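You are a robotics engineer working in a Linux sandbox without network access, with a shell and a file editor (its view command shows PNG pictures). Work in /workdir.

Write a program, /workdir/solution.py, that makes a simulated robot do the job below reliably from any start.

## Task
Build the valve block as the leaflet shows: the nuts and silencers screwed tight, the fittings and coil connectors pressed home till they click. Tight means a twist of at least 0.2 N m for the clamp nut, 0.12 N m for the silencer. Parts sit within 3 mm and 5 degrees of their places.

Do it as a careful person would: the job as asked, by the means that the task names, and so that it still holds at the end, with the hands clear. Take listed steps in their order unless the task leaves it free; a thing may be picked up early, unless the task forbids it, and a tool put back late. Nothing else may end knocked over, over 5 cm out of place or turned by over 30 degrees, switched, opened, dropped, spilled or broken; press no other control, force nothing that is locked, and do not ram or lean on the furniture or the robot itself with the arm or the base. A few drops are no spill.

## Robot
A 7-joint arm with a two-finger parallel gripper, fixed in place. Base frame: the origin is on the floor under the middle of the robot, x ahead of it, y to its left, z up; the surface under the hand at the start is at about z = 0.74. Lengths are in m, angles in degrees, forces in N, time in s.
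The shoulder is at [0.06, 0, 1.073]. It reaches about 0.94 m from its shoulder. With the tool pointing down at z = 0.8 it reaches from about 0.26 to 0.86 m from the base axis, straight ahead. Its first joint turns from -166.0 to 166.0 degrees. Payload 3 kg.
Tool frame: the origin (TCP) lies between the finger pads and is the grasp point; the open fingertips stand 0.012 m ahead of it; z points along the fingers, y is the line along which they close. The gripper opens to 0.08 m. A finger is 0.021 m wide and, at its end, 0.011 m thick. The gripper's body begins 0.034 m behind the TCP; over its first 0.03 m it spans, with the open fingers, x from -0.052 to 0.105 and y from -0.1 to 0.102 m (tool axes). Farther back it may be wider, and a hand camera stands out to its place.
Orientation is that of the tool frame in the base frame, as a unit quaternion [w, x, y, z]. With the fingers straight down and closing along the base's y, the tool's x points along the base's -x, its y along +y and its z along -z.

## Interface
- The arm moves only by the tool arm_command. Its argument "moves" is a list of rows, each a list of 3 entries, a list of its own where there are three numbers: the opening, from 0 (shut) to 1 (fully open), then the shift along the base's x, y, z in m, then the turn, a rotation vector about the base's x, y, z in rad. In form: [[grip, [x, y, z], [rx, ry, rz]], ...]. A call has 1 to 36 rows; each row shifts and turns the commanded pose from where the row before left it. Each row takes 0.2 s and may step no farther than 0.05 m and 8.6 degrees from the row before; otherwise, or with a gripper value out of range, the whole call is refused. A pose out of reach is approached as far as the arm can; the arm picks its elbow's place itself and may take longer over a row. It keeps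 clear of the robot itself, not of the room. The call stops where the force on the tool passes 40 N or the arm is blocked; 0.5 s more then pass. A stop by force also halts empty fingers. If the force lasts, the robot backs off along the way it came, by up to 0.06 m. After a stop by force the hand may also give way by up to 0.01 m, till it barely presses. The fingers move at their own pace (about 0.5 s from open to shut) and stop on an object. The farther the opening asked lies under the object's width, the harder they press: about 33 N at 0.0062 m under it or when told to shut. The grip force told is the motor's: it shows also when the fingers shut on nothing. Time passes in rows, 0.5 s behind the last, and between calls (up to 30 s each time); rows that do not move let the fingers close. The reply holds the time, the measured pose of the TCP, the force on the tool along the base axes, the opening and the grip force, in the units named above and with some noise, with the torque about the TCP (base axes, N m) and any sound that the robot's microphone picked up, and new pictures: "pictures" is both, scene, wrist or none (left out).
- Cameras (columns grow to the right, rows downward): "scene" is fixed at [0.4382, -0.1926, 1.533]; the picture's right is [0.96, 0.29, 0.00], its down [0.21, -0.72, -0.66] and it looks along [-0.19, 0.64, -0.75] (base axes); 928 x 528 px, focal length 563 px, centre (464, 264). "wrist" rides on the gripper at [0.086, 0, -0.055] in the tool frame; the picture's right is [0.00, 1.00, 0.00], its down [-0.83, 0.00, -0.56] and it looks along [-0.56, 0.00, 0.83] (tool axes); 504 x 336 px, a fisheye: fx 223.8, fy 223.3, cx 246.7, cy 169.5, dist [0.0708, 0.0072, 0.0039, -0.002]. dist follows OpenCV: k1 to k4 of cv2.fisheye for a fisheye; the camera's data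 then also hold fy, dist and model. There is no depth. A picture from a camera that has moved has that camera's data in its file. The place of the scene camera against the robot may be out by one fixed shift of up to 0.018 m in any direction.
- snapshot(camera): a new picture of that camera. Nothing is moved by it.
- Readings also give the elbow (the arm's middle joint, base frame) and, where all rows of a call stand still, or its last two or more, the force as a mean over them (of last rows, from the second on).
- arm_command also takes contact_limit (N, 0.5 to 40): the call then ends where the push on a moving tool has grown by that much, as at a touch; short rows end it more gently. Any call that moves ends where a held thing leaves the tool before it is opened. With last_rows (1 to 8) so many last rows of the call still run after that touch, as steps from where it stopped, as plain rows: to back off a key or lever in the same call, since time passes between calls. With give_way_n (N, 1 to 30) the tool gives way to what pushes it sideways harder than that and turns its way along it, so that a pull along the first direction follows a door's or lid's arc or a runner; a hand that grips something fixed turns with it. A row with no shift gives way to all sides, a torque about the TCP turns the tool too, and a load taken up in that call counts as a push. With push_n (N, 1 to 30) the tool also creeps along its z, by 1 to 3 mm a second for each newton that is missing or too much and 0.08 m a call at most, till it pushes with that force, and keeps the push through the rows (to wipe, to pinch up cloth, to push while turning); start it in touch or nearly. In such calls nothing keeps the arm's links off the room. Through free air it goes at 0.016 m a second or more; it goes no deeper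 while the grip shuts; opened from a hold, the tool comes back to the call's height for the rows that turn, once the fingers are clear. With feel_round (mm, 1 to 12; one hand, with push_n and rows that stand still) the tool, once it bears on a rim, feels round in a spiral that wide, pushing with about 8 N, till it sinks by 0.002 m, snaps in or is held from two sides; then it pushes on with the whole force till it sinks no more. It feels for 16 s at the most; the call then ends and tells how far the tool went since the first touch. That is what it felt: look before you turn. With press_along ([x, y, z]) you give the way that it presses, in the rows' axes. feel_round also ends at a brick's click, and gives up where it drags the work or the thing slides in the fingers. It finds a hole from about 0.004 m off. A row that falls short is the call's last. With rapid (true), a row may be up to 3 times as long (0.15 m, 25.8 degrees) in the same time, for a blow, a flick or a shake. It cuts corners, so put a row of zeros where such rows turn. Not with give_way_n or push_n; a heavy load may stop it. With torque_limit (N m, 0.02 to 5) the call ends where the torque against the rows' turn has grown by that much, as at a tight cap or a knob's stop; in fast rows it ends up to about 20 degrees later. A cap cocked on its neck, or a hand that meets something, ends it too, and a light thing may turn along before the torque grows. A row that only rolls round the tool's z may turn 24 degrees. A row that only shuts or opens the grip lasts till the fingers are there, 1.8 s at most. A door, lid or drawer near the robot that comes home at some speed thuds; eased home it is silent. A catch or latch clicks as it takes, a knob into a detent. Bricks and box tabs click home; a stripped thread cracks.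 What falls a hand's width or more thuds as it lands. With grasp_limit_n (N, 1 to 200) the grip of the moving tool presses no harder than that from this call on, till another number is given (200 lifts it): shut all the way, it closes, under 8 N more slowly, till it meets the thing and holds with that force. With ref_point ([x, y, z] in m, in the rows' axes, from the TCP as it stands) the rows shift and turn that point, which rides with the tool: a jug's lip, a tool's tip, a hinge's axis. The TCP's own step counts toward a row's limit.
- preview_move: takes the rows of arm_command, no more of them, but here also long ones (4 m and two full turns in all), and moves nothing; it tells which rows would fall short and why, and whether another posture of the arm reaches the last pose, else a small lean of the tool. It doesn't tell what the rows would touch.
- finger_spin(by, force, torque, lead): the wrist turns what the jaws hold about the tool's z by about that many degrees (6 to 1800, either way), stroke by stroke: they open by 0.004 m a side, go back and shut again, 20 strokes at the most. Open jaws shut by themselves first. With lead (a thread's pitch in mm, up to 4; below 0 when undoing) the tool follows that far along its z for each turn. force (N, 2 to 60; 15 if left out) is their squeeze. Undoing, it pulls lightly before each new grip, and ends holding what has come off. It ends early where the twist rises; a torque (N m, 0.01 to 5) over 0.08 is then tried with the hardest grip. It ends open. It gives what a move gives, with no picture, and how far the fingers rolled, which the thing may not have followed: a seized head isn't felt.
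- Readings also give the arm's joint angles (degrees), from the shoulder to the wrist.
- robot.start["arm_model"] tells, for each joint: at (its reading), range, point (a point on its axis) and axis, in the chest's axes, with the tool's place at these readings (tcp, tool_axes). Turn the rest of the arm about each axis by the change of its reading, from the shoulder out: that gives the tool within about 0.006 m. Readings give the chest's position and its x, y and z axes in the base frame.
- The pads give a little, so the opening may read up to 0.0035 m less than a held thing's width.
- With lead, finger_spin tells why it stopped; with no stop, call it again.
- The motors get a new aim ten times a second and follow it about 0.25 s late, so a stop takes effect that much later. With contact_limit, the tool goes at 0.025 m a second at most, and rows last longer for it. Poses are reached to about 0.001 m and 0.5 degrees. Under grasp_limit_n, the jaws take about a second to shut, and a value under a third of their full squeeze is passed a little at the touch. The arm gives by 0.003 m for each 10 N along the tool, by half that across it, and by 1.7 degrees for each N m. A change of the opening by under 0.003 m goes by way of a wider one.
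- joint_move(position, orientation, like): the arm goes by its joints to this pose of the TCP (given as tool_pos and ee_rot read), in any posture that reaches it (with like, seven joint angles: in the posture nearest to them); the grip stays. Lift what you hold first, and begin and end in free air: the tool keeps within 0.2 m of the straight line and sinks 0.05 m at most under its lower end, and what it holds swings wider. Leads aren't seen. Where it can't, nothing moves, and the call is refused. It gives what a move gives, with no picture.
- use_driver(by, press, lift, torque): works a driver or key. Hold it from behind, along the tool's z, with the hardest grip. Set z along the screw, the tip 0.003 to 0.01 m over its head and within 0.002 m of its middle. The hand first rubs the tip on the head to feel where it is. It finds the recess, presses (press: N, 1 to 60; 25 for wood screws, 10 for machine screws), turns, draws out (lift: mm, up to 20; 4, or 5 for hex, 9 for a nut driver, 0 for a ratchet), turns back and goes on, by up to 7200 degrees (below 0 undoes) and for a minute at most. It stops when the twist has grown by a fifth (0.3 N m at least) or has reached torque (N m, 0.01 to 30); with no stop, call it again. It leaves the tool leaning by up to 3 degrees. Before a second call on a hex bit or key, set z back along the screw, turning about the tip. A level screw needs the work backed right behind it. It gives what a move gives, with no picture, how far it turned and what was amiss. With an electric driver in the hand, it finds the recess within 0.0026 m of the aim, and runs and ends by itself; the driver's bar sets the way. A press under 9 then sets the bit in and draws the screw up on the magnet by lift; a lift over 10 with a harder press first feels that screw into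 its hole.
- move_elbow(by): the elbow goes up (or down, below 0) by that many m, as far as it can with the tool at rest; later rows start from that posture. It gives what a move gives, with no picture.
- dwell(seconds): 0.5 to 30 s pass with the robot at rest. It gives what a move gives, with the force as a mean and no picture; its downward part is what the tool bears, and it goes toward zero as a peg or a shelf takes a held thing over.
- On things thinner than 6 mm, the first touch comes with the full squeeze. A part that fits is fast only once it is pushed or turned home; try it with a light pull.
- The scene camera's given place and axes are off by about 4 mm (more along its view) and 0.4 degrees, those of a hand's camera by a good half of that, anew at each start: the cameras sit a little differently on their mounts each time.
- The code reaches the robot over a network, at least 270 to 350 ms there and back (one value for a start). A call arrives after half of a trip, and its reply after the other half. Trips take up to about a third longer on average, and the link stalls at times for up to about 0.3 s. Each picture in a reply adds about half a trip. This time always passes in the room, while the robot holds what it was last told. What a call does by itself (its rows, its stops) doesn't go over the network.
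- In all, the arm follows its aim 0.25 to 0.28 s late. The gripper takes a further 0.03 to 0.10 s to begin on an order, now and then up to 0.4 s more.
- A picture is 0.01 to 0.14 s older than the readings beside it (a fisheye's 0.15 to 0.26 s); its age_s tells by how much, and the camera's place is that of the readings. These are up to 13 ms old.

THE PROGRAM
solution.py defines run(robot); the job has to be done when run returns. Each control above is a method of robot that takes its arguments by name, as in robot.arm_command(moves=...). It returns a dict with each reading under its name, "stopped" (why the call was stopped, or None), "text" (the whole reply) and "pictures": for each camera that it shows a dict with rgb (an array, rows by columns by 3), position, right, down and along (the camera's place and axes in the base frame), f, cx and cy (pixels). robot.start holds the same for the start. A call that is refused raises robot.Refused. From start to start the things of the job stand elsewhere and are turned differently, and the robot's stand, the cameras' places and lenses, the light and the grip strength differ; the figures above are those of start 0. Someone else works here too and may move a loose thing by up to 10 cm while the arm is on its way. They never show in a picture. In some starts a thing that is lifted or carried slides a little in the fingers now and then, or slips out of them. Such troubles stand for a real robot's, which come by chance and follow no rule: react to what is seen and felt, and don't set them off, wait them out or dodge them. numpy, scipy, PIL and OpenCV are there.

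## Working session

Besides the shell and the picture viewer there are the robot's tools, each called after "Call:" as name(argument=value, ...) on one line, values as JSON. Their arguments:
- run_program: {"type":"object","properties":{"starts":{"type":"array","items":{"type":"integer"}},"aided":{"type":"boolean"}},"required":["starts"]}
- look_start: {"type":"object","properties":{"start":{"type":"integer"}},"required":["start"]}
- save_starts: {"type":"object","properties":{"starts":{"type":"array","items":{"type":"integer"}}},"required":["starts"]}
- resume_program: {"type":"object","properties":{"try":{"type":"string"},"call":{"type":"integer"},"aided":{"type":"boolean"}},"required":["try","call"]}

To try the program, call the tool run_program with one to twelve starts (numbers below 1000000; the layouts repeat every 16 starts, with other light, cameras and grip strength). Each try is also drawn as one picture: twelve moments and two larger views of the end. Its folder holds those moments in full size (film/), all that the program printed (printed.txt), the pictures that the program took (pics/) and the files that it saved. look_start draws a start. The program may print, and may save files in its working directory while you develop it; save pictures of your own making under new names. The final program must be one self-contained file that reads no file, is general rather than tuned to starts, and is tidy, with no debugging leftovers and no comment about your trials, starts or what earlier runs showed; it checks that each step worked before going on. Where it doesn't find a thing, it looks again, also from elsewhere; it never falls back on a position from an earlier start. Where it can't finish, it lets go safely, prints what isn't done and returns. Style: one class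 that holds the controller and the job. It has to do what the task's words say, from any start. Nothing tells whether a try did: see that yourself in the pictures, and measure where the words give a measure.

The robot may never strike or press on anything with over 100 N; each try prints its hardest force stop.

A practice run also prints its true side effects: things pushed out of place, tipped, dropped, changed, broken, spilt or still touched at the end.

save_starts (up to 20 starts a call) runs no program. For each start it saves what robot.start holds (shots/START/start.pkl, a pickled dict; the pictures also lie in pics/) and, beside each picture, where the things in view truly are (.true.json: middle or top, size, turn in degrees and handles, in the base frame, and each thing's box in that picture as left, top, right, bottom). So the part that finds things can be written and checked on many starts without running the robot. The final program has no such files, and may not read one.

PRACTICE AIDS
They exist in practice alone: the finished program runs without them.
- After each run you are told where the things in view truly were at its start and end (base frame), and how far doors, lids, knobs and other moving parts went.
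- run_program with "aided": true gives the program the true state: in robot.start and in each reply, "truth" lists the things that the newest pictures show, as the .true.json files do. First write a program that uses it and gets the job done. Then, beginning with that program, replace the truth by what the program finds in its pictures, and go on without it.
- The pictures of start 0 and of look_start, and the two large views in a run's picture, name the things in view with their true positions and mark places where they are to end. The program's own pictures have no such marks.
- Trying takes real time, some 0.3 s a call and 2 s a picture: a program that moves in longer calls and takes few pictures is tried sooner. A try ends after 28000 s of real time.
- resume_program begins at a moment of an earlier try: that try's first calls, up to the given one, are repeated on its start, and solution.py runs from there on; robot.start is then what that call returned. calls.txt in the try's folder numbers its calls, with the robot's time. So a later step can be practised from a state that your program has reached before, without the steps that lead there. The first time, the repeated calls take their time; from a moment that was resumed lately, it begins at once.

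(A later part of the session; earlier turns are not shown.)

Call:
run_program(starts=[0,2,4])

```text
start 0: the program ran to its end; ended at 5714 s after 3958 calls; force stops 0; side effects: none; picture: runs/018_start0/film.png
truly, at the start (base frame, m): solenoid valve middle [0.059, 0.563, 0.763], turned -137.0 degrees; solenoid valve middle [0.289, 0.651, 0.763], turned -25.0 degrees; blanking block middle [0.134, 0.532, 0.753], turned 48.0 degrees; solenoid valve middle [0.296, 0.755, 0.763], turned 102.0 degrees; clamp bar middle [0.375, 0.438, 0.757], turned -45.0 degrees; clamp nut middle [0.355, 0.595, 0.748], turned -15.0 degrees; clamp nut middle [0.551, 0.291, 0.748], turned 16.0 degrees; silencer middle [0.341, 0.41, 0.763], turned 138.0 degrees; silencer middle [0.396, 0.111, 0.763], turned -16.0 degrees; push-in fitting middle [0.37, 0.375, 0.756], turned 2.0 degrees; push-in fitting middle [0.45, 0.483, 0.756], turned 162.0 degrees; push-in fitting middle [0.652, 0.31, 0.756], turned -89.0 degrees; coil connector middle [0.168, 0.602, 0.753], turned 86.0 degrees; coil connector middle [0.403, 0.525, 0.753], turned 136.0 degrees; coil connector middle [0.095, 0.642, 0.753], turned -123.0 degrees; valve manifold middle [0.265, 0.357, 0.78], turned -45.0 degrees
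truly, at the end (base frame, m): solenoid valve middle [0.238, 0.406, 0.794], turned -46.0 degrees; solenoid valve middle [0.263, 0.38, 0.794], turned -45.0 degrees; blanking block middle [0.289, 0.355, 0.784], turned 134.0 degrees; solenoid valve middle [0.314, 0.329, 0.794], turned -45.0 degrees; clamp bar middle [0.271, 0.363, 0.802], turned -45.0 degrees; clamp nut middle [0.355, 0.595, 0.748], turned -15.0 degrees; clamp nut middle [0.204, 0.431, 0.815], turned 30.0 degrees; silencer middle [0.33, 0.249, 0.787], turned 153.0 degrees; silencer middle [0.158, 0.422, 0.787], turned 64.0 degrees; push-in fitting middle [0.278, 0.294, 0.777], turned 125.0 degrees; push-in fitting middle [0.202, 0.37, 0.777], turned -172.0 degrees; push-in fitting middle [0.228, 0.345, 0.777], turned -45.0 degrees; coil connector middle [0.168, 0.602, 0.753], turned 86.0 degrees; coil connector middle [0.403, 0.525, 0.753], turned 136.0 degrees; coil connector middle [0.095, 0.642, 0.753], turned -123.0 degrees; valve manifold middle [0.264, 0.356, 0.78], turned -45.0 degrees
no way to take hold of the fitting; looking again
the fitting does not go in; looking again
the arm fell short; looking again
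stopped in row 5: it sank and bears again, or is held from two sides; the commanded pose is now the measured one; looking again
stopped in row 5: it sank and bears again, or is held from two sides; the commanded pose is now the measured one; looking again
stopped in row 5: it sank and bears again, or is held from two sides; the commanded pose is now the measured one; looking again
the nut does not come tight; looking again
the nut does not come tight; looking again
the nut does not come tight; looking again
the nut does not come tight; looking again
the nut does not come tight; looking again
Giving up: the nut does not come tight
Not done: nut, nut, connector, connector, connector
t 5714 calls 3958 cpu 182

start 2: the program ran to its end; ended at 6077 s after 4551 calls; force stops 0; side effects: none; picture: runs/018_start2/film.png
truly, at the start (base frame, m): solenoid valve middle [0.255, 0.483, 0.763], turned -141.0 degrees; solenoid valve middle [0.255, 0.649, 0.763], turned -40.0 degrees; blanking block middle [0.195, 0.421, 0.753], turned 15.0 degrees; solenoid valve middle [0.355, 0.522, 0.763], turned -69.0 degrees; clamp bar middle [0.426, 0.382, 0.757], turned 145.0 degrees; clamp nut middle [0.611, 0.093, 0.748], turned 28.0 degrees; clamp nut middle [0.35, 0.124, 0.748], turned -99.0 degrees; silencer middle [0.596, 0.327, 0.763], turned 80.0 degrees; silencer middle [0.564, 0.267, 0.763], turned 131.0 degrees; push-in fitting middle [0.64, 0.203, 0.756], turned -110.0 degrees; push-in fitting middle [0.481, 0.456, 0.756], turned -131.0 degrees; push-in fitting middle [0.594, 0.243, 0.756], turned -153.0 degrees; coil connector middle [0.499, 0.404, 0.753], turned 71.0 degrees; coil connector middle [0.224, 0.534, 0.753], turned -142.0 degrees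; coil connector middle [0.441, 0.497, 0.753], turned 11.0 degrees; valve manifold middle [0.336, 0.286, 0.78], turned -45.0 degrees
truly, at the end (base frame, m): solenoid valve middle [0.308, 0.334, 0.794], turned -44.0 degrees; solenoid valve middle [0.333, 0.309, 0.794], turned -45.0 degrees; blanking block middle [0.359, 0.283, 0.784], turned 135.0 degrees; solenoid valve middle [0.385, 0.257, 0.794], turned -45.0 degrees; clamp bar middle [0.342, 0.292, 0.802], turned 135.0 degrees; clamp nut middle [0.274, 0.359, 0.815], turned -10.0 degrees; clamp nut middle [0.41, 0.224, 0.815], turned -91.0 degrees; silencer middle [0.401, 0.178, 0.787], turned 74.0 degrees; silencer middle [0.228, 0.349, 0.787], turned 174.0 degrees; push-in fitting middle [0.273, 0.298, 0.777], turned -83.0 degrees; push-in fitting middle [0.298, 0.273, 0.777], turned -125.0 degrees; push-in fitting middle [0.349, 0.222, 0.777], turned -175.0 degrees; coil connector middle [0.397, 0.269, 0.825], turned 45.0 degrees; coil connector middle [0.32, 0.346, 0.825], turned -135.0 degrees; coil connector middle [0.345, 0.321, 0.825], turned 135.0 degrees; valve manifold middle [0.335, 0.284, 0.78], turned -45.0 degrees
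stopped in row 5: it sank and bears again, or is held from two sides; the commanded pose is now the measured one; looking again
The valve block is built.
t 6077 calls 4551 cpu 120

start 4: the program ran to its end; ended at 1374 s after 795 calls; force stops 0; side effects: none; picture: runs/018_start4/film.png
truly, at the start (base frame, m): solenoid valve middle [0.357, 0.735, 0.763], turned -65.0 degrees; solenoid valve middle [0.202, 0.55, 0.763], turned 106.0 degrees; blanking block middle [0.227, 0.63, 0.753], turned 0.0 degrees; solenoid valve middle [0.311, 0.668, 0.763], turned 23.0 degrees; clamp bar middle [0.4, 0.469, 0.756], turned 123.0 degrees; clamp nut middle [0.544, 0.327, 0.748], turned -36.0 degrees; clamp nut middle [0.617, 0.329, 0.748], turned -145.0 degrees; silencer middle [0.589, 0.289, 0.763], turned 139.0 degrees; silencer middle [0.683, 0.327, 0.763], turned 68.0 degrees; push-in fitting middle [0.55, 0.447, 0.756], turned -148.0 degrees; push-in fitting middle [0.636, 0.23, 0.756], turned 157.0 degrees; push-in fitting middle [0.481, 0.334, 0.756], turned 131.0 degrees; coil connector middle [0.419, 0.552, 0.753], turned -56.0 degrees; coil connector middle [0.155, 0.479, 0.753], turned 39.0 degrees; coil connector middle [0.484, 0.514, 0.753], turned -178.0 degrees; parts holder middle [0.527, 0.201, 0.748], turned -45.0 degrees
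truly, at the end (base frame, m): solenoid valve middle [0.308, 0.406, 0.794], turned -45.0 degrees; solenoid valve middle [0.334, 0.381, 0.794], turned -45.0 degrees; blanking block middle [0.359, 0.355, 0.784], turned -45.0 degrees; solenoid valve middle [0.385, 0.33, 0.794], turned -44.0 degrees; clamp bar middle [0.249, 0.414, 0.776], turned -92.0 degrees; clamp nut middle [0.544, 0.327, 0.748], turned -36.0 degrees; clamp nut middle [0.617, 0.329, 0.748], turned -145.0 degrees; silencer middle [0.229, 0.422, 0.787], turned -143.0 degrees; silencer middle [0.401, 0.25, 0.787], turned 68.0 degrees; push-in fitting middle [0.273, 0.371, 0.777], turned -127.0 degrees; push-in fitting middle [0.299, 0.345, 0.777], turned -167.0 degrees; push-in fitting middle [0.35, 0.294, 0.777], turned 133.0 degrees; coil connector middle [0.419, 0.552, 0.753], turned -56.0 degrees; coil connector middle [0.155, 0.479, 0.753], turned 39.0 degrees; coil connector middle [0.484, 0.514, 0.753], turned -178.0 degrees; valve manifold middle [0.336, 0.356, 0.78], turned -45.0 degrees
the clamp bar is not where it was; looking again
stopped in row 5: it sank and bears again, or is held from two sides; the commanded pose is now the measured one; looking again
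the clamp bar slipped out of the fingers; looking again
the hand met something; looking again
the hand met something; looking again
the hand met something; looking again
the hand met something; looking again
the hand met something; looking again
the hand met something; looking again
the hand met something; looking again
the hand met something; looking again
Giving up: the hand met something
Not done: clamp bar, nut, nut, connector, connector, connector
t 1374 calls 795 cpu 176
```

```bash
cd /workdir; cut -c1-230 runs/018_start2/log.txt | sed -n 1,175p
```

```text
#2 8s arm_c 9x [98.1 -166.4 -70.7] r0 g80  -> [287.1 224.3 279.9] lean 0v yaw -0.0 F[0.5 -0.4 0.4] Tz-0.01 w80.2 g0  
>get_bearings
 #3 11s joint   -> [288.3 224.7 280.3] lean 0v yaw 45.3 F[-0.2 0.2 0.1] Tz-0.01 w80.2 g0  
 #4 12s arm_c 5x [0.0 0.0 -65.0] r0 g80  -> [288.5 223.2 214.7] lean 0v yaw 45.4 F[1.0 0.4 -0.8] Tz-0.02 w80.2 g0  
 #5 look
 #6 15s joint   -> [168.0 342.2 215.1] lean 0v yaw 45.4 F[0.0 -0.1 0.1] Tz-0.03 w80.2 g0  
 #7 look
 #8 17s joint   -> [275.3 419.7 215.0] lean 0v yaw 70.4 F[0.3 -0.5 0.3] Tz0.01 w80.2 g0  
 #9 look
 #10 21s joint   -> [518.6 179.6 215.1] lean 0v yaw 25.7 F[-0.2 -0.1 0.6] Tz-0.02 w80.2 g0  
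 #11 look
 #12 24s joint   -> [408.1 107.0 214.7] lean 0v yaw 45.0 F[0.0 0.5 -0.6] Tz0.01 w80.2 g0  
 #13 look
   identify q0.64 seen1.13 [536.8 487.4 1.2] lean 0^ yaw -45.3
   identify q0.81 seen4.05 [337.0 286.3 -0.0] lean 0^ yaw -45.2
 #14 30s joint   -> [30.1 0.9 214.5] lean 0v yaw 6.2 F[0.6 -0.1 -0.2] Tz0.00 w80.2 g0  
 #15 32s arm_c 6x [0.0 0.0 -95.0] r0 g80  -> [29.8 0.6 119.6] lean 0v yaw 6.3 F[0.0 0.0 0.8] Tz0.02 w80.2 g0  
 #16 look
 #17 36s joint   -> [-0.3 30.2 119.9] lean 0v yaw -268.8 F[0.0 0.0 0.1] Tz0.01 w80.2 g0  
 #18 look
 #19 38s arm_c 1x [0.0 0.0 10.0] r0 g80  -> [-0.5 30.0 130.0] lean 0v yaw -269.0 F[-0.1 0.8 -0.1] Tz-0.01 w80.2 g0  
 #20 39s joint   -> [-1.4 60.2 129.9] lean 25v yaw -268.9 F[0.5 0.2 0.3] Tz0.04 w80.2 g0  
 #21 look
 #22 43s joint   -> [0.8 -30.1 130.5] lean 25v yaw -269.0 F[-0.1 0.0 -0.4] Tz0.01 w80.2 g0  
 #23 look
 #24 46s joint   -> [-29.7 -0.4 130.0] lean 0v yaw -184.0 F[-0.9 -0.7 0.6] Tz0.00 w80.2 g0  
 #25 48s arm_c 1x [0.0 0.0 -10.0] r0 g80  -> [-29.8 -0.2 120.9] lean 0v yaw -184.0 F[0.0 -1.1 0.3] Tz0.00 w80.2 g0  
 #26 look
 >refit leaflet [0.0 283.9 1.2] lean 0^ yaw -0.3  
    settle q0.67 seen1.13 moved [-1.0 1.1 0.0] [-0.0 0.0 0.3]
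 <refit True leaflet [-1.4 284.0 1.2] lean 0^ yaw 0.0 cpu 0.2
 >survey 
  >refit manifold [-0.0 0.0 -0.0] lean 0^ yaw 0.0 
     settle q0.82 seen4.05 moved [0.0 -0.0 0.0] [0.0 0.0 0.0]
  <refit True manifold [0.0 -0.0 -0.0] lean 0^ yaw 0.0 cpu 0.7
    identify q0.81 seen2.90 [245.3 25.2 0.0] lean 0^ yaw 0.0
    identify q0.80 seen2.80 [-3.9 131.4 11.9] lean 0^ yaw 10.3
    identify q0.71 seen2.39 [-39.9 114.8 -0.0] lean 0^ yaw 0.7
    identify q0.65 seen2.31 [-152.9 180.2 0.1] lean 0^ yaw -24.4
    identify q0.45 seen1.62 [-314.1 200.1 0.1] lean 0^ yaw 5.5
    identify q0.65 seen2.52 [-195.9 81.6 0.1] lean 0^ yaw -96.2
    identify q0.63 seen2.12 [174.8 147.6 0.0] lean 0^ yaw -267.0
    identify q0.59 seen2.39 [155.2 212.6 0.0] lean 0^ yaw -171.3
    identify q0.64 seen2.46 [124.9 -104.8 0.1] lean 0^ yaw -158.9
    identify q0.52 seen2.37 [332.1 58.0 0.1] lean 0^ yaw -148.7
    identify q0.51 seen1.86 [31.9 198.6 0.1] lean 0^ yaw 26.5
    identify q0.49 seen1.97 [-75.0 223.1 0.1] lean 0^ yaw 56.8
    identify q0.46 seen1.96 [-254.1 96.0 0.1] lean 0^ yaw 84.5
    identify q0.33 seen1.90 [274.3 157.1 0.0] lean 0^ yaw -25.6
    identify q0.33 seen1.98 [-17.3 222.4 -0.0] lean 0^ yaw -136.1
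    identify q0.33 seen1.82 [213.5 152.0 0.0] lean 0^ yaw -141.9
    identify q0.65 seen2.15 [-195.4 -4.7 0.1] lean 0^ yaw 60.6
     leaflet [-1.5 283.9 1.2] lean 0^ yaw 0.0 [604 557 874]
     manifold [0.0 -0.0 -0.0] lean 0^ yaw 0.0 [336 287 780]
     holder [245.3 25.2 0.0] lean 0^ yaw 0.0 [527 131 749]
     clamp bar [-3.9 131.4 11.9] lean 0^ yaw 10.3 [426 382 757]
     rest [-39.9 114.8 -0.0] lean 0^ yaw 0.7 [389 396 746]
     red valve [-152.9 180.2 0.1] lean 0^ yaw -24.4 [355 522 763]
     green valve [-314.1 200.1 0.1] lean 0^ yaw 5.5 [255 650 763]
     blue valve [-195.9 81.6 0.1] lean 0^ yaw -96.2 [255 483 763]
     silencer [174.8 147.6 0.0] lean 0^ yaw -267.0 [564 267 763]
     silencer [155.2 212.6 0.0] lean 0^ yaw -171.3 [596 327 763]
     nut [124.9 -104.8 0.1] lean 0^ yaw -158.9 [350 124 748]
     nut [332.1 58.0 0.1] lean 0^ yaw -148.7 [612 93 748]
     connector [31.9 198.6 0.1] lean 0^ yaw 26.5 [499 405 753]
     connector [-75.0 223.1 0.1] lean 0^ yaw 56.8 [441 497 753]
     connector [-254.1 96.0 0.1] lean 0^ yaw 84.5 [224 534 753]
     fitting [274.3 157.1 0.0] lean 0^ yaw -25.6 [641 204 756]
     fitting [-17.3 222.4 -0.0] lean 0^ yaw -136.1 [481 456 756]
     fitting [213.5 152.0 0.0] lean 0^ yaw -141.9 [594 243 756]
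     blanking block [-195.4 -4.7 0.1] lean 0^ yaw 60.6 [194 422 753]
 <survey   cpu 13.4
<get_bearings  cpu 20.3
>choose
 >plan silencer [174.8 147.6 0.0] lean 0^ yaw -267.0
 <plan plan silencer cost 1.0 seats True w24/40 at [174.8 147.6 26.0] lean 0v yaw -207.0 cpu 0.6
 >plan silencer [155.2 212.6 0.0] lean 0^ yaw -171.3
 <plan plan silencer cost 0.9 seats True w24/40 at [155.2 212.6 26.0] lean 0v yaw -231.3 cpu 0.5
<choose plan silencer cost 0.9 seats True w24/40 at [155.2 212.6 26.0] lean 0v yaw -231.3 cpu 1.0
>move plan silencer cost 0.9 seats True w24/40 at [155.2 212.6 26.0] lean 0v yaw -231.3
 >inspect silencer [155.2 212.6 0.0] lean 0^ yaw -171.3  40.400
  #27 68s joint   -> [155.1 212.6 119.9] lean 0v yaw -231.1 F[0.2 -0.1 0.5] Tz-0.03 w80.2 g0  
  #28 70s arm_c 2x [0.0 0.0 -20.0] r0 g40  -> [155.0 212.1 100.4] lean 0v yaw -231.1 F[0.6 0.4 0.8] Tz-0.01 w40.2 g0  
  #29 look
    identify q0.75 seen1.15 [154.8 212.3 0.0] lean 0^ yaw -233.7
 <inspect  silencer [154.8 212.3 0.0] lean 0^ yaw -233.7 cpu 0.4
 >plan silencer [154.8 212.3 0.0] lean 0^ yaw -233.7
 <plan plan silencer cost 0.9 seats True w24/40 at [154.8 212.3 26.0] lean 0v yaw -233.7 cpu 0.4
 >pick plan silencer cost 0.9 seats True w24/40 at [154.8 212.3 26.0] lean 0v yaw -233.7
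  #30 72s joint   -> [154.8 212.2 100.6] lean 0v yaw -233.7 F[-0.5 -0.2 -0.1] Tz-0.01 w40.2 g0  
  #31 74s arm_c 3x [0.0 0.0 -44.0] r0 g40  -> [154.9 212.9 55.2] lean 0v yaw -233.6 F[0.6 0.0 1.2] Tz-0.02 w40.2 g0  
  #32 look
  >refit silencer [154.8 212.3 0.0] lean 0^ yaw -53.7 
     settle q0.73 seen1.41 moved [0.1 0.0 -0.0] [-0.0 -0.0 -8.7]
  <refit True silencer [154.8 212.4 0.0] lean 0^ yaw -53.7 cpu 0.0
  #33 75s arm_c 2x [0.1 0.0 -6.0] r0 g40  -> [154.5 212.4 49.6] lean 0v yaw -233.6 F[-0.4 0.1 -0.8] Tz0.01 w40.2 g0  
  #34 77s arm_c 5x [0.0 0.0 -24.0] r0 g40 conta=4.0 -> [154.5 212.6 25.8] lean 0v yaw -233.6 F[-0.5 0.6 -0.3] Tz-0.03 w40.2 g0  
  #35 78s arm_c 1x [0.0 0.0 0.0] r0 g0  -> [154.5 212.6 25.8] lean 0v yaw -233.6 F[-0.6 0.3 0.3] Tz-0.01 w23.5 g42  mean force: [-0.08, 0.03, -0.12]
  #36 80s arm_c 3x [0.0 0.0 12.0] r0 g0  -> [154.7 212.9 37.4] lean 0v yaw -233.6 F[0.2 -0.7 -0.4] Tz0.01 w23.5 g42  
   grasp [0.3 -0.0 25.8] [-0.000 -0.000 -1.000]
 >insert
  #37 82s arm_c 4x [0.0 0.0 82.8] r0 g0  -> [155.4 211.9 121.3] lean 0v yaw -233.6 F[-0.5 -0.3 -0.8] Tz0.00 w23.5 g42  
  #38 84s joint   -> [120.9 -29.1 121.1] lean 0v yaw -239.9 F[0.6 0.0 -0.1] Tz0.01 w23.5 g42  
  #39 look
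  >refit manifold [0.0 -0.0 -0.0] lean 0^ yaw 0.0 
     settle q0.82 seen1.06 moved [0.2 0.1 -0.0] [0.0 0.0 0.0]
  <refit True manifold [0.0 -0.0 0.0] lean 0^ yaw 0.0 cpu 0.1
  >refit_held 
     settle q0.54 seen1.36 moved [0.1 0.8 -0.2] [1.6 -0.3 -0.0]
     settle q0.55 seen1.36 moved [0.3 -0.5 0.5] [-0.3 -1.0 0.5]
    grasp [-0.4 0.1 26.0] [0.028 -0.003 -1.000]
  #40 87s arm_c 7x [0.3 0.1 -49.8] r2 g0  -> [121.0 -28.4 70.7] lean 2v yaw -239.8 F[0.4 0.9 -0.8] Tz0.00 w23.5 g42  
  #41 look
  >refit manifold [0.0 -0.0 0.0] lean 0^ yaw 0.0 
     settle q0.82 seen0.83 moved [-0.2 0.0 0.0] [0.0 -0.0 -0.0]
  <refit True manifold [0.0 -0.0 0.0] lean 0^ yaw 0.0 cpu 0.1
  >refit_held 
     settle q0.59 seen1.36 moved [0.2 0.2 -0.3] [-0.1 -0.2 -0.0]
     settle q0.54 seen1.33 moved [0.2 1.5 0.1] [5.5 -1.1 -1.1]
    grasp [-0.7 -0.1 26.3] [0.027 0.000 -1.000]
  >press_home 
   #42 89s arm_c 4x [-0.4 -0.2 -10.7] r0 g0 conta=4 -> [120.9 -29.9 61.3] lean 2v yaw -240.0 F[0.1 0.4 -0.5] Tz0.00 w23.5 g42  
   #43 91s arm_c 7x [0.0 0.0 -13.0] r0 g0 conta=4 -> [121.7 -29.3 52.8] lean 1v yaw -240.0 F[3.0 0.2 0.4] Tz-0.02 w23.5 g42 STOP stopped in row 6: the force on the tool chang 
   #44 93s arm_c 5x [0.0 0.0 0.0] r0 g0 push_=4 -> [121.7 -29.3 52.8] lean 2v yaw -240.0 F[1.5 -0.1 3.6] Tz0.01 w23.5 g42  mean force: [2.42, -0.51, 3.76]
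  <press_home True cpu 0.0
  >let_go
   #45 94s arm_c 1x [0.0 0.0 1.1] r0 g0  -> [121.7 -29.3 52.8] lean 2v yaw -239.9 F[4.3 -0.1 1.0] Tz-0.05 w23.5 g42  
   #46 95s arm_c 1x [0.0 0.0 0.0] r0 g31  -> [120.9 -30.4 51.7] lean 1v yaw -239.9 F[0.1 0.6 0.7] Tz0.03 w31.2 g0  mean force: [0.94, 0.13, 0.0]
   #47 97s arm_c 5x [0.0 0.0 25.0] r0 g31  -> [120.8 -30.4 76.5] lean 1v yaw -239.9 F[0.0 -0.2 0.8] Tz-0.03 w31.2 g0  
<move  plan silencer cost 0.9 seats True w24/40 at [155.4 212.4 26.0] lean 0v yaw -231.3 cpu 2.0
>screw seat silencer 121
 #48 98s arm_c 2x [0.0 0.0 37.3] r0 g31  -> [121.3 -30.0 113.1] lean 1v yaw -240.0 F[0.2 0.4 -0.6] Tz-0.03 w31.2 g0  
 #49 101s joint   -> [121.4 -29.1 115.0] lean 0v yaw -174.0 F[0.1 1.2 0.3] Tz0.01 w31.2 g0  
 #50 102s arm_c 3x [0.0 0.0 -32.0] r0 g36  -> [120.8 -29.7 83.4] lean 0v yaw -174.2 F[-0.3 -0.8 0.2] Tz0.00 w36.6 g0  
 #51 look
 >refit manifold [0.0 -0.0 0.0] lean 0^ yaw 0.0 
    settle q0.71 seen0.62 moved [-0.2 -0.1 -0.0] [0.0 -0.0 -0.3]
 <refit True manifold [-0.0 0.0 0.0] lean 0^ yaw 0.0 cpu 0.1
 >check_seated seat silencer 121 
    settle q0.70 seen1.41 moved [0.4 -0.3 -0.6] [-0.0 -0.0 0.6]
 #52 106s arm_c 7x [-0.7 -0.4 -30.0] r0 g36 conta=4.0 -> [122.0 -28.4 52.3] lean 0v yaw -173.9 F[0.4 -0.6 -0.2] Tz-0.03 w36.6 g0  
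 #53 107s arm_c 1x [0.0 0.0 0.0] r0 g0  -> [122.0 -29.0 52.2] lean 0v yaw -173.9 F[-0.2 -0.3 0.8] Tz0.00 w23.1 g42  mean force: [-0.24, -0.82, 0.34]
 #54 110s arm_c 8x [0.0 0.0 0.0] r124 g0 push_=3 torqu=0.092 -> [122.5 -28.9 51.9] lean 1v yaw 63.0 F[0.7 -0.6 0.8] Tz0.01 w23.1 g42 STOP stopped in row 8: the torque grew by the amou 
 >twist
  #55 111s dwell  secon=0.5 -> [122.5 -28.9 51.9] lean 1v yaw 63.1 F[0.9 -0.5 0.7] Tz-0.02 w23.1 g42  mean force: [0.33, -0.27, 0.01]
  #56 112s dwell  secon=0.5 -> [122.5 -28.9 51.9] lean 1v yaw 63.1 F[-0.2 -0.4 -0.1] Tz-0.05 w23.1 g42  mean force: [0.15, -0.45, 0.09]
  #57 113s dwell  secon=0.5 -> [122.5 -28.9 51.9] lean 1v yaw 63.1 F[-0.2 -0.1 -0.3] Tz0.00 w23.1 g42  mean force: [0.43, -0.38, 0.01]
  #58 115s dwell  secon=0.5 -> [122.5 -28.9 51.9] lean 1v yaw 63.1 F[0.2 0.3 0.2] Tz0.02 w23.1 g42  mean force: [-0.06, -0.36, 0.12]
  #59 116s dwell  secon=0.5 -> [122.5 -28.9 51.9] lean 1v yaw 63.1 F[0.1 -0.7 -0.1] Tz-0.02 w23.1 g41  mean force: [0.27, -0.55, 0.05]
 <twist -0.014 cpu 0.0
 #60 117s arm_c 1x [0.0 0.0 0.0] r0 g31  -> [122.5 -28.9 51.9] lean 1v yaw 63.1 F[-0.3 0.0 -0.2] Tz0.00 w31.2 g0  mean force: [-0.06, 0.13, -0.25]
 #61 119s arm_c 6x [-1.2 0.5 1.1] r123 g31  -> [121.4 -29.0 53.5] lean 1v yaw -173.2 F[0.1 0.5 -0.4] Tz-0.01 w31.2 g0  
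 #62 120s arm_c 1x [0.0 0.0 0.0] r0 g0  -> [121.1 -29.3 53.4] lean 1v yaw -173.6 F[-1.0 -1.2 -0.2] Tz-0.04 w22.9 g42  mean force: [-0.62, -0.68, -0.01]
 #63 123s arm_c 8x [0.0 0.0 0.0] r124 g0 push_=3 torqu=0.092 -> [123.1 -28.2 52.8] lean 1v yaw 62.1 F[4.6 -3.5 3.6] Tz0.00 w22.9 g42  
 #64 125s arm_c 1x [0.0 0.0 0.0] r0 g31  -> [123.1 -28.2 52.8] lean 1v yaw 61.8 F[0.0 -0.3 -0.4] Tz0.01 w31.4 g0  mean force: [0.28, -0.1, 0.25]
 #65 127s arm_c 6x [0.0 0.0 1.1] r124 g31  -> [120.2 -29.4 53.0] lean 1v yaw -173.2 F[-0.9 -0.6 -0.6] Tz0.00 w31.4 g0  
 #66 128s arm_c 1x [0.0 0.0 0.0] r0 g0  -> [120.2 -29.4 53.1] lean 1v yaw -173.5 F[-1.2 -1.0 0.4] Tz-0.03 w23.4 g42  mean force: [-0.81, -0.87, 0.57]
 #67 131s arm_c 8x [0.0 0.0 0.0] r124 g0 push_=3 torqu=0.092 -> [123.4 -27.2 52.6] lean 1v yaw 62.3 F[-0.3 -0.7 0.0] Tz-0.02 w23.4 g42 STOP stopped in row 8: the torque grew by the amou 
 >twist
  #68 132s dwell  secon=0.5 -> [123.4 -27.2 52.6] lean 1v yaw 62.4 F[1.1 -0.2 0.7] Tz0.00 w23.4 g42  mean force: [-0.05, -0.5, 0.21]
  #69 133s dwell  secon=0.5 -> [123.4 -27.2 52.6] lean 1v yaw 62.4 F[0.4 -0.8 0.5] Tz-0.04 w23.4 g42  mean force: [0.04, -0.47, 0.09]
  #70 134s dwell  secon=0.5 -> [123.4 -27.2 52.6] lean 1v yaw 62.4 F[1.0 -0.8 -0.3] Tz-0.01 w23.4 g42  mean force: [0.34, -0.6, -0.12]
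  #71 136s dwell  secon=0.5 -> [123.4 -27.2 52.6] lean 1v yaw 62.4 F[-0.2 -0.6 -0.5] Tz-0.02 w23.4 g42  mean force: [0.09, -0.46, 0.06]
  #72 137s dwell  secon=0.5 -> [123.4 -27.2 52.6] lean 1v yaw 62.4 F[0.3 0.3 -0.2] Tz0.03 w23.4 g42  mean force: [-0.12, -0.55, -0.33]
 <twist -0.008 cpu 0.0
 #73 138s arm_c 1x [0.0 0.0 0.0] r0 g31  -> [123.4 -27.2 52.6] lean 1v yaw 62.4 F[-1.0 0.2 0.3] Tz0.01 w30.9 g0  mean force: [0.11, -0.26, -0.09]
 #74 140s arm_c 6x [-3.0 0.0 0.4] r124 g31  -> [120.8 -29.7 53.3] lean 1v yaw -173.5 F[-0.2 -0.7 0.1] Tz-0.02 w30.9 g0  
 #75 141s arm_c 1x [0.0 0.0 0.0] r0 g0  -> [120.9 -29.2 53.2] lean 1v yaw -173.6 F[0.7 0.0 -0.3] Tz0.05 w23.5 g42  mean force: [0.34, -0.01, -0.12]
 #76 144s arm_c 8x [0.0 0.0 0.0] r124 g0 push_=3 torqu=0.092 -> [122.7 -28.2 52.7] lean 1v yaw 61.8 F[5.5 -2.6 0.9] Tz0.02 w23.1 g42  
 #77 145s arm_c 1x [0.0 0.0 0.0] r0 g31  -> [122.8 -28.2 52.7] lean 1v yaw 61.6 F[-0.5 0.6 0.0] Tz0.02 w31.1 g0  mean force: [0.08, -0.07, -0.06]
 #78 147s arm_c 6x [0.0 0.0 1.2] r124 g31  -> [121.1 -29.3 52.4] lean 1v yaw -173.3 F[0.0 -0.6 -0.1] Tz-0.01 w31.1 g0  
 #79 149s arm_c 1x [0.0 0.0 0.0] r0 g0  -> [121.1 -29.1 52.3] lean 1v yaw -173.6 F[-0.3 0.3 0.1] Tz0.03 w22.9 g42  mean force: [0.02, 0.39, 0.07]
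 #80 151s arm_c 8x [0.0 0.0 0.0] r124 g0 push_=3 torqu=0.092 -> [122.9 -28.4 51.8] lean 1v yaw 63.1 F[1.6 -1.0 -0.2] Tz0.01 w23.1 g42 STOP stopped in row 8: the torque grew by the amou 
 >twist
  #81 153s dwell  secon=0.5 -> [122.9 -28.4 51.8] lean 1v yaw 63.3 F[0.2 -1.1 -0.3] Tz-0.02 w23.1 g43  mean force: [0.82, -0.57, 0.16]
```

View /workdir/runs/018_start2/film.png

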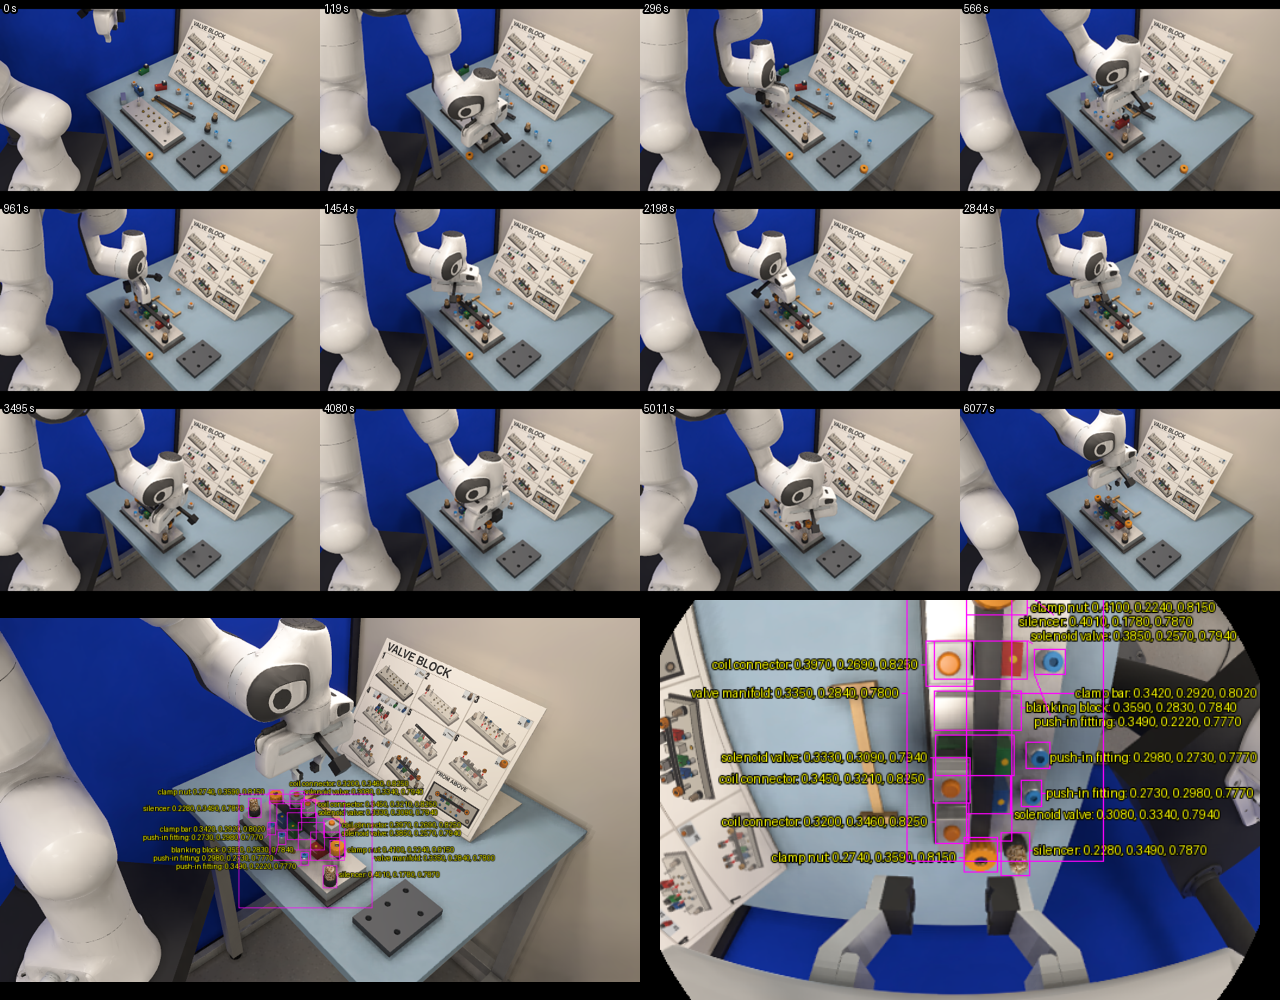

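```bash
cd /workdir; ls -la --time-style=full-iso runs/018_start{0,2,4} | cut -c24-; for s in 2; do ls -l --time-style=full-iso runs/018_start$s/pics/*.png | awk '{print substr($7,1,8), $9}' | sed 's/runs.*pics.//' | awk 'NR%8==1' | tr '\n' ' '; done; nproc; uptime
```

```text
nt    4096 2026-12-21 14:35:57.876591957 +0000 .
nt    4096 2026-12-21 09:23:17.002485800 +0000 ..
nt   84289 1970-01-01 00:00:00.000000000 +0000 calls.txt
nt    4096 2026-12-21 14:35:55.592591957 +0000 film
nt 1492077 1970-01-01 00:00:00.000000000 +0000 film.png
nt  616793 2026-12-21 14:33:11.244591957 +0000 log.txt
nt 1749815 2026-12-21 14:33:04.712591957 +0000 looks.pkl
nt   12288 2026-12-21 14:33:04.488698311 +0000 pics
nt     842 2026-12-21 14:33:11.244591957 +0000 printed.txt
nt   79498 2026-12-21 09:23:16.228812298 +0000 solution.py
nt    1774 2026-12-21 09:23:25.000591957 +0000 start.pkl



nt    4096 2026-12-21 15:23:22.176591957 +0000 .
nt    4096 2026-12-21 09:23:17.002485800 +0000 ..
nt   96500 1970-01-01 00:00:00.000000000 +0000 calls.txt
nt    4096 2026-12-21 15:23:21.036591957 +0000 film
nt 1483374 1970-01-01 00:00:00.000000000 +0000 film.png
nt  697227 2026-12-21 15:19:52.698961067 +0000 log.txt
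nt 1160596 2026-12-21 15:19:22.984591957 +0000 looks.pkl
nt   12288 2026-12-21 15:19:22.857700182 +0000 pics
nt     180 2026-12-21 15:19:52.698961067 +0000 printed.txt
nt   79498 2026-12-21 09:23:16.447189659 +0000 solution.py
nt    1772 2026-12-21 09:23:25.021873392 +0000 start.pkl



nt    4096 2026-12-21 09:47:32.788591957 +0000 .
nt    4096 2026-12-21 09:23:17.002485800 +0000 ..
nt   17705 1970-01-01 00:00:00.000000000 +0000 calls.txt
nt    4096 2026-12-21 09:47:32.536591957 +0000 film
nt 1430018 1970-01-01 00:00:00.000000000 +0000 film.png
nt  140235 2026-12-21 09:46:58.636591957 +0000 log.txt
nt 2048420 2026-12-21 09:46:52.504591957 +0000 looks.pkl
nt   12288 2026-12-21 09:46:52.385489553 +0000 pics
nt     659 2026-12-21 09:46:58.636591957 +0000 printed.txt
nt   79498 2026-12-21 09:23:17.015487162 +0000 solution.py
nt    1772 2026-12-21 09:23:25.452675923 +0000 start.pkl
00:00:00 000_scene.png 00:00:00 020_wrist.png 00:00:00 051_wrist.png 00:00:00 2361_wrist.png 00:00:00 299_wrist.png 00:00:00 329_wrist.png 00:00:00 372_wrist.png 00:00:00 419_wrist.png 00:00:00 4585_wrist.png 00:00:00 461_wrist.png 00:00:00 487_wrist.png 00:00:00 526_wrist.png 2
 15:24:17 up  8:23,  0 users,  load average: 0.05, 0.01, 0.00
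```

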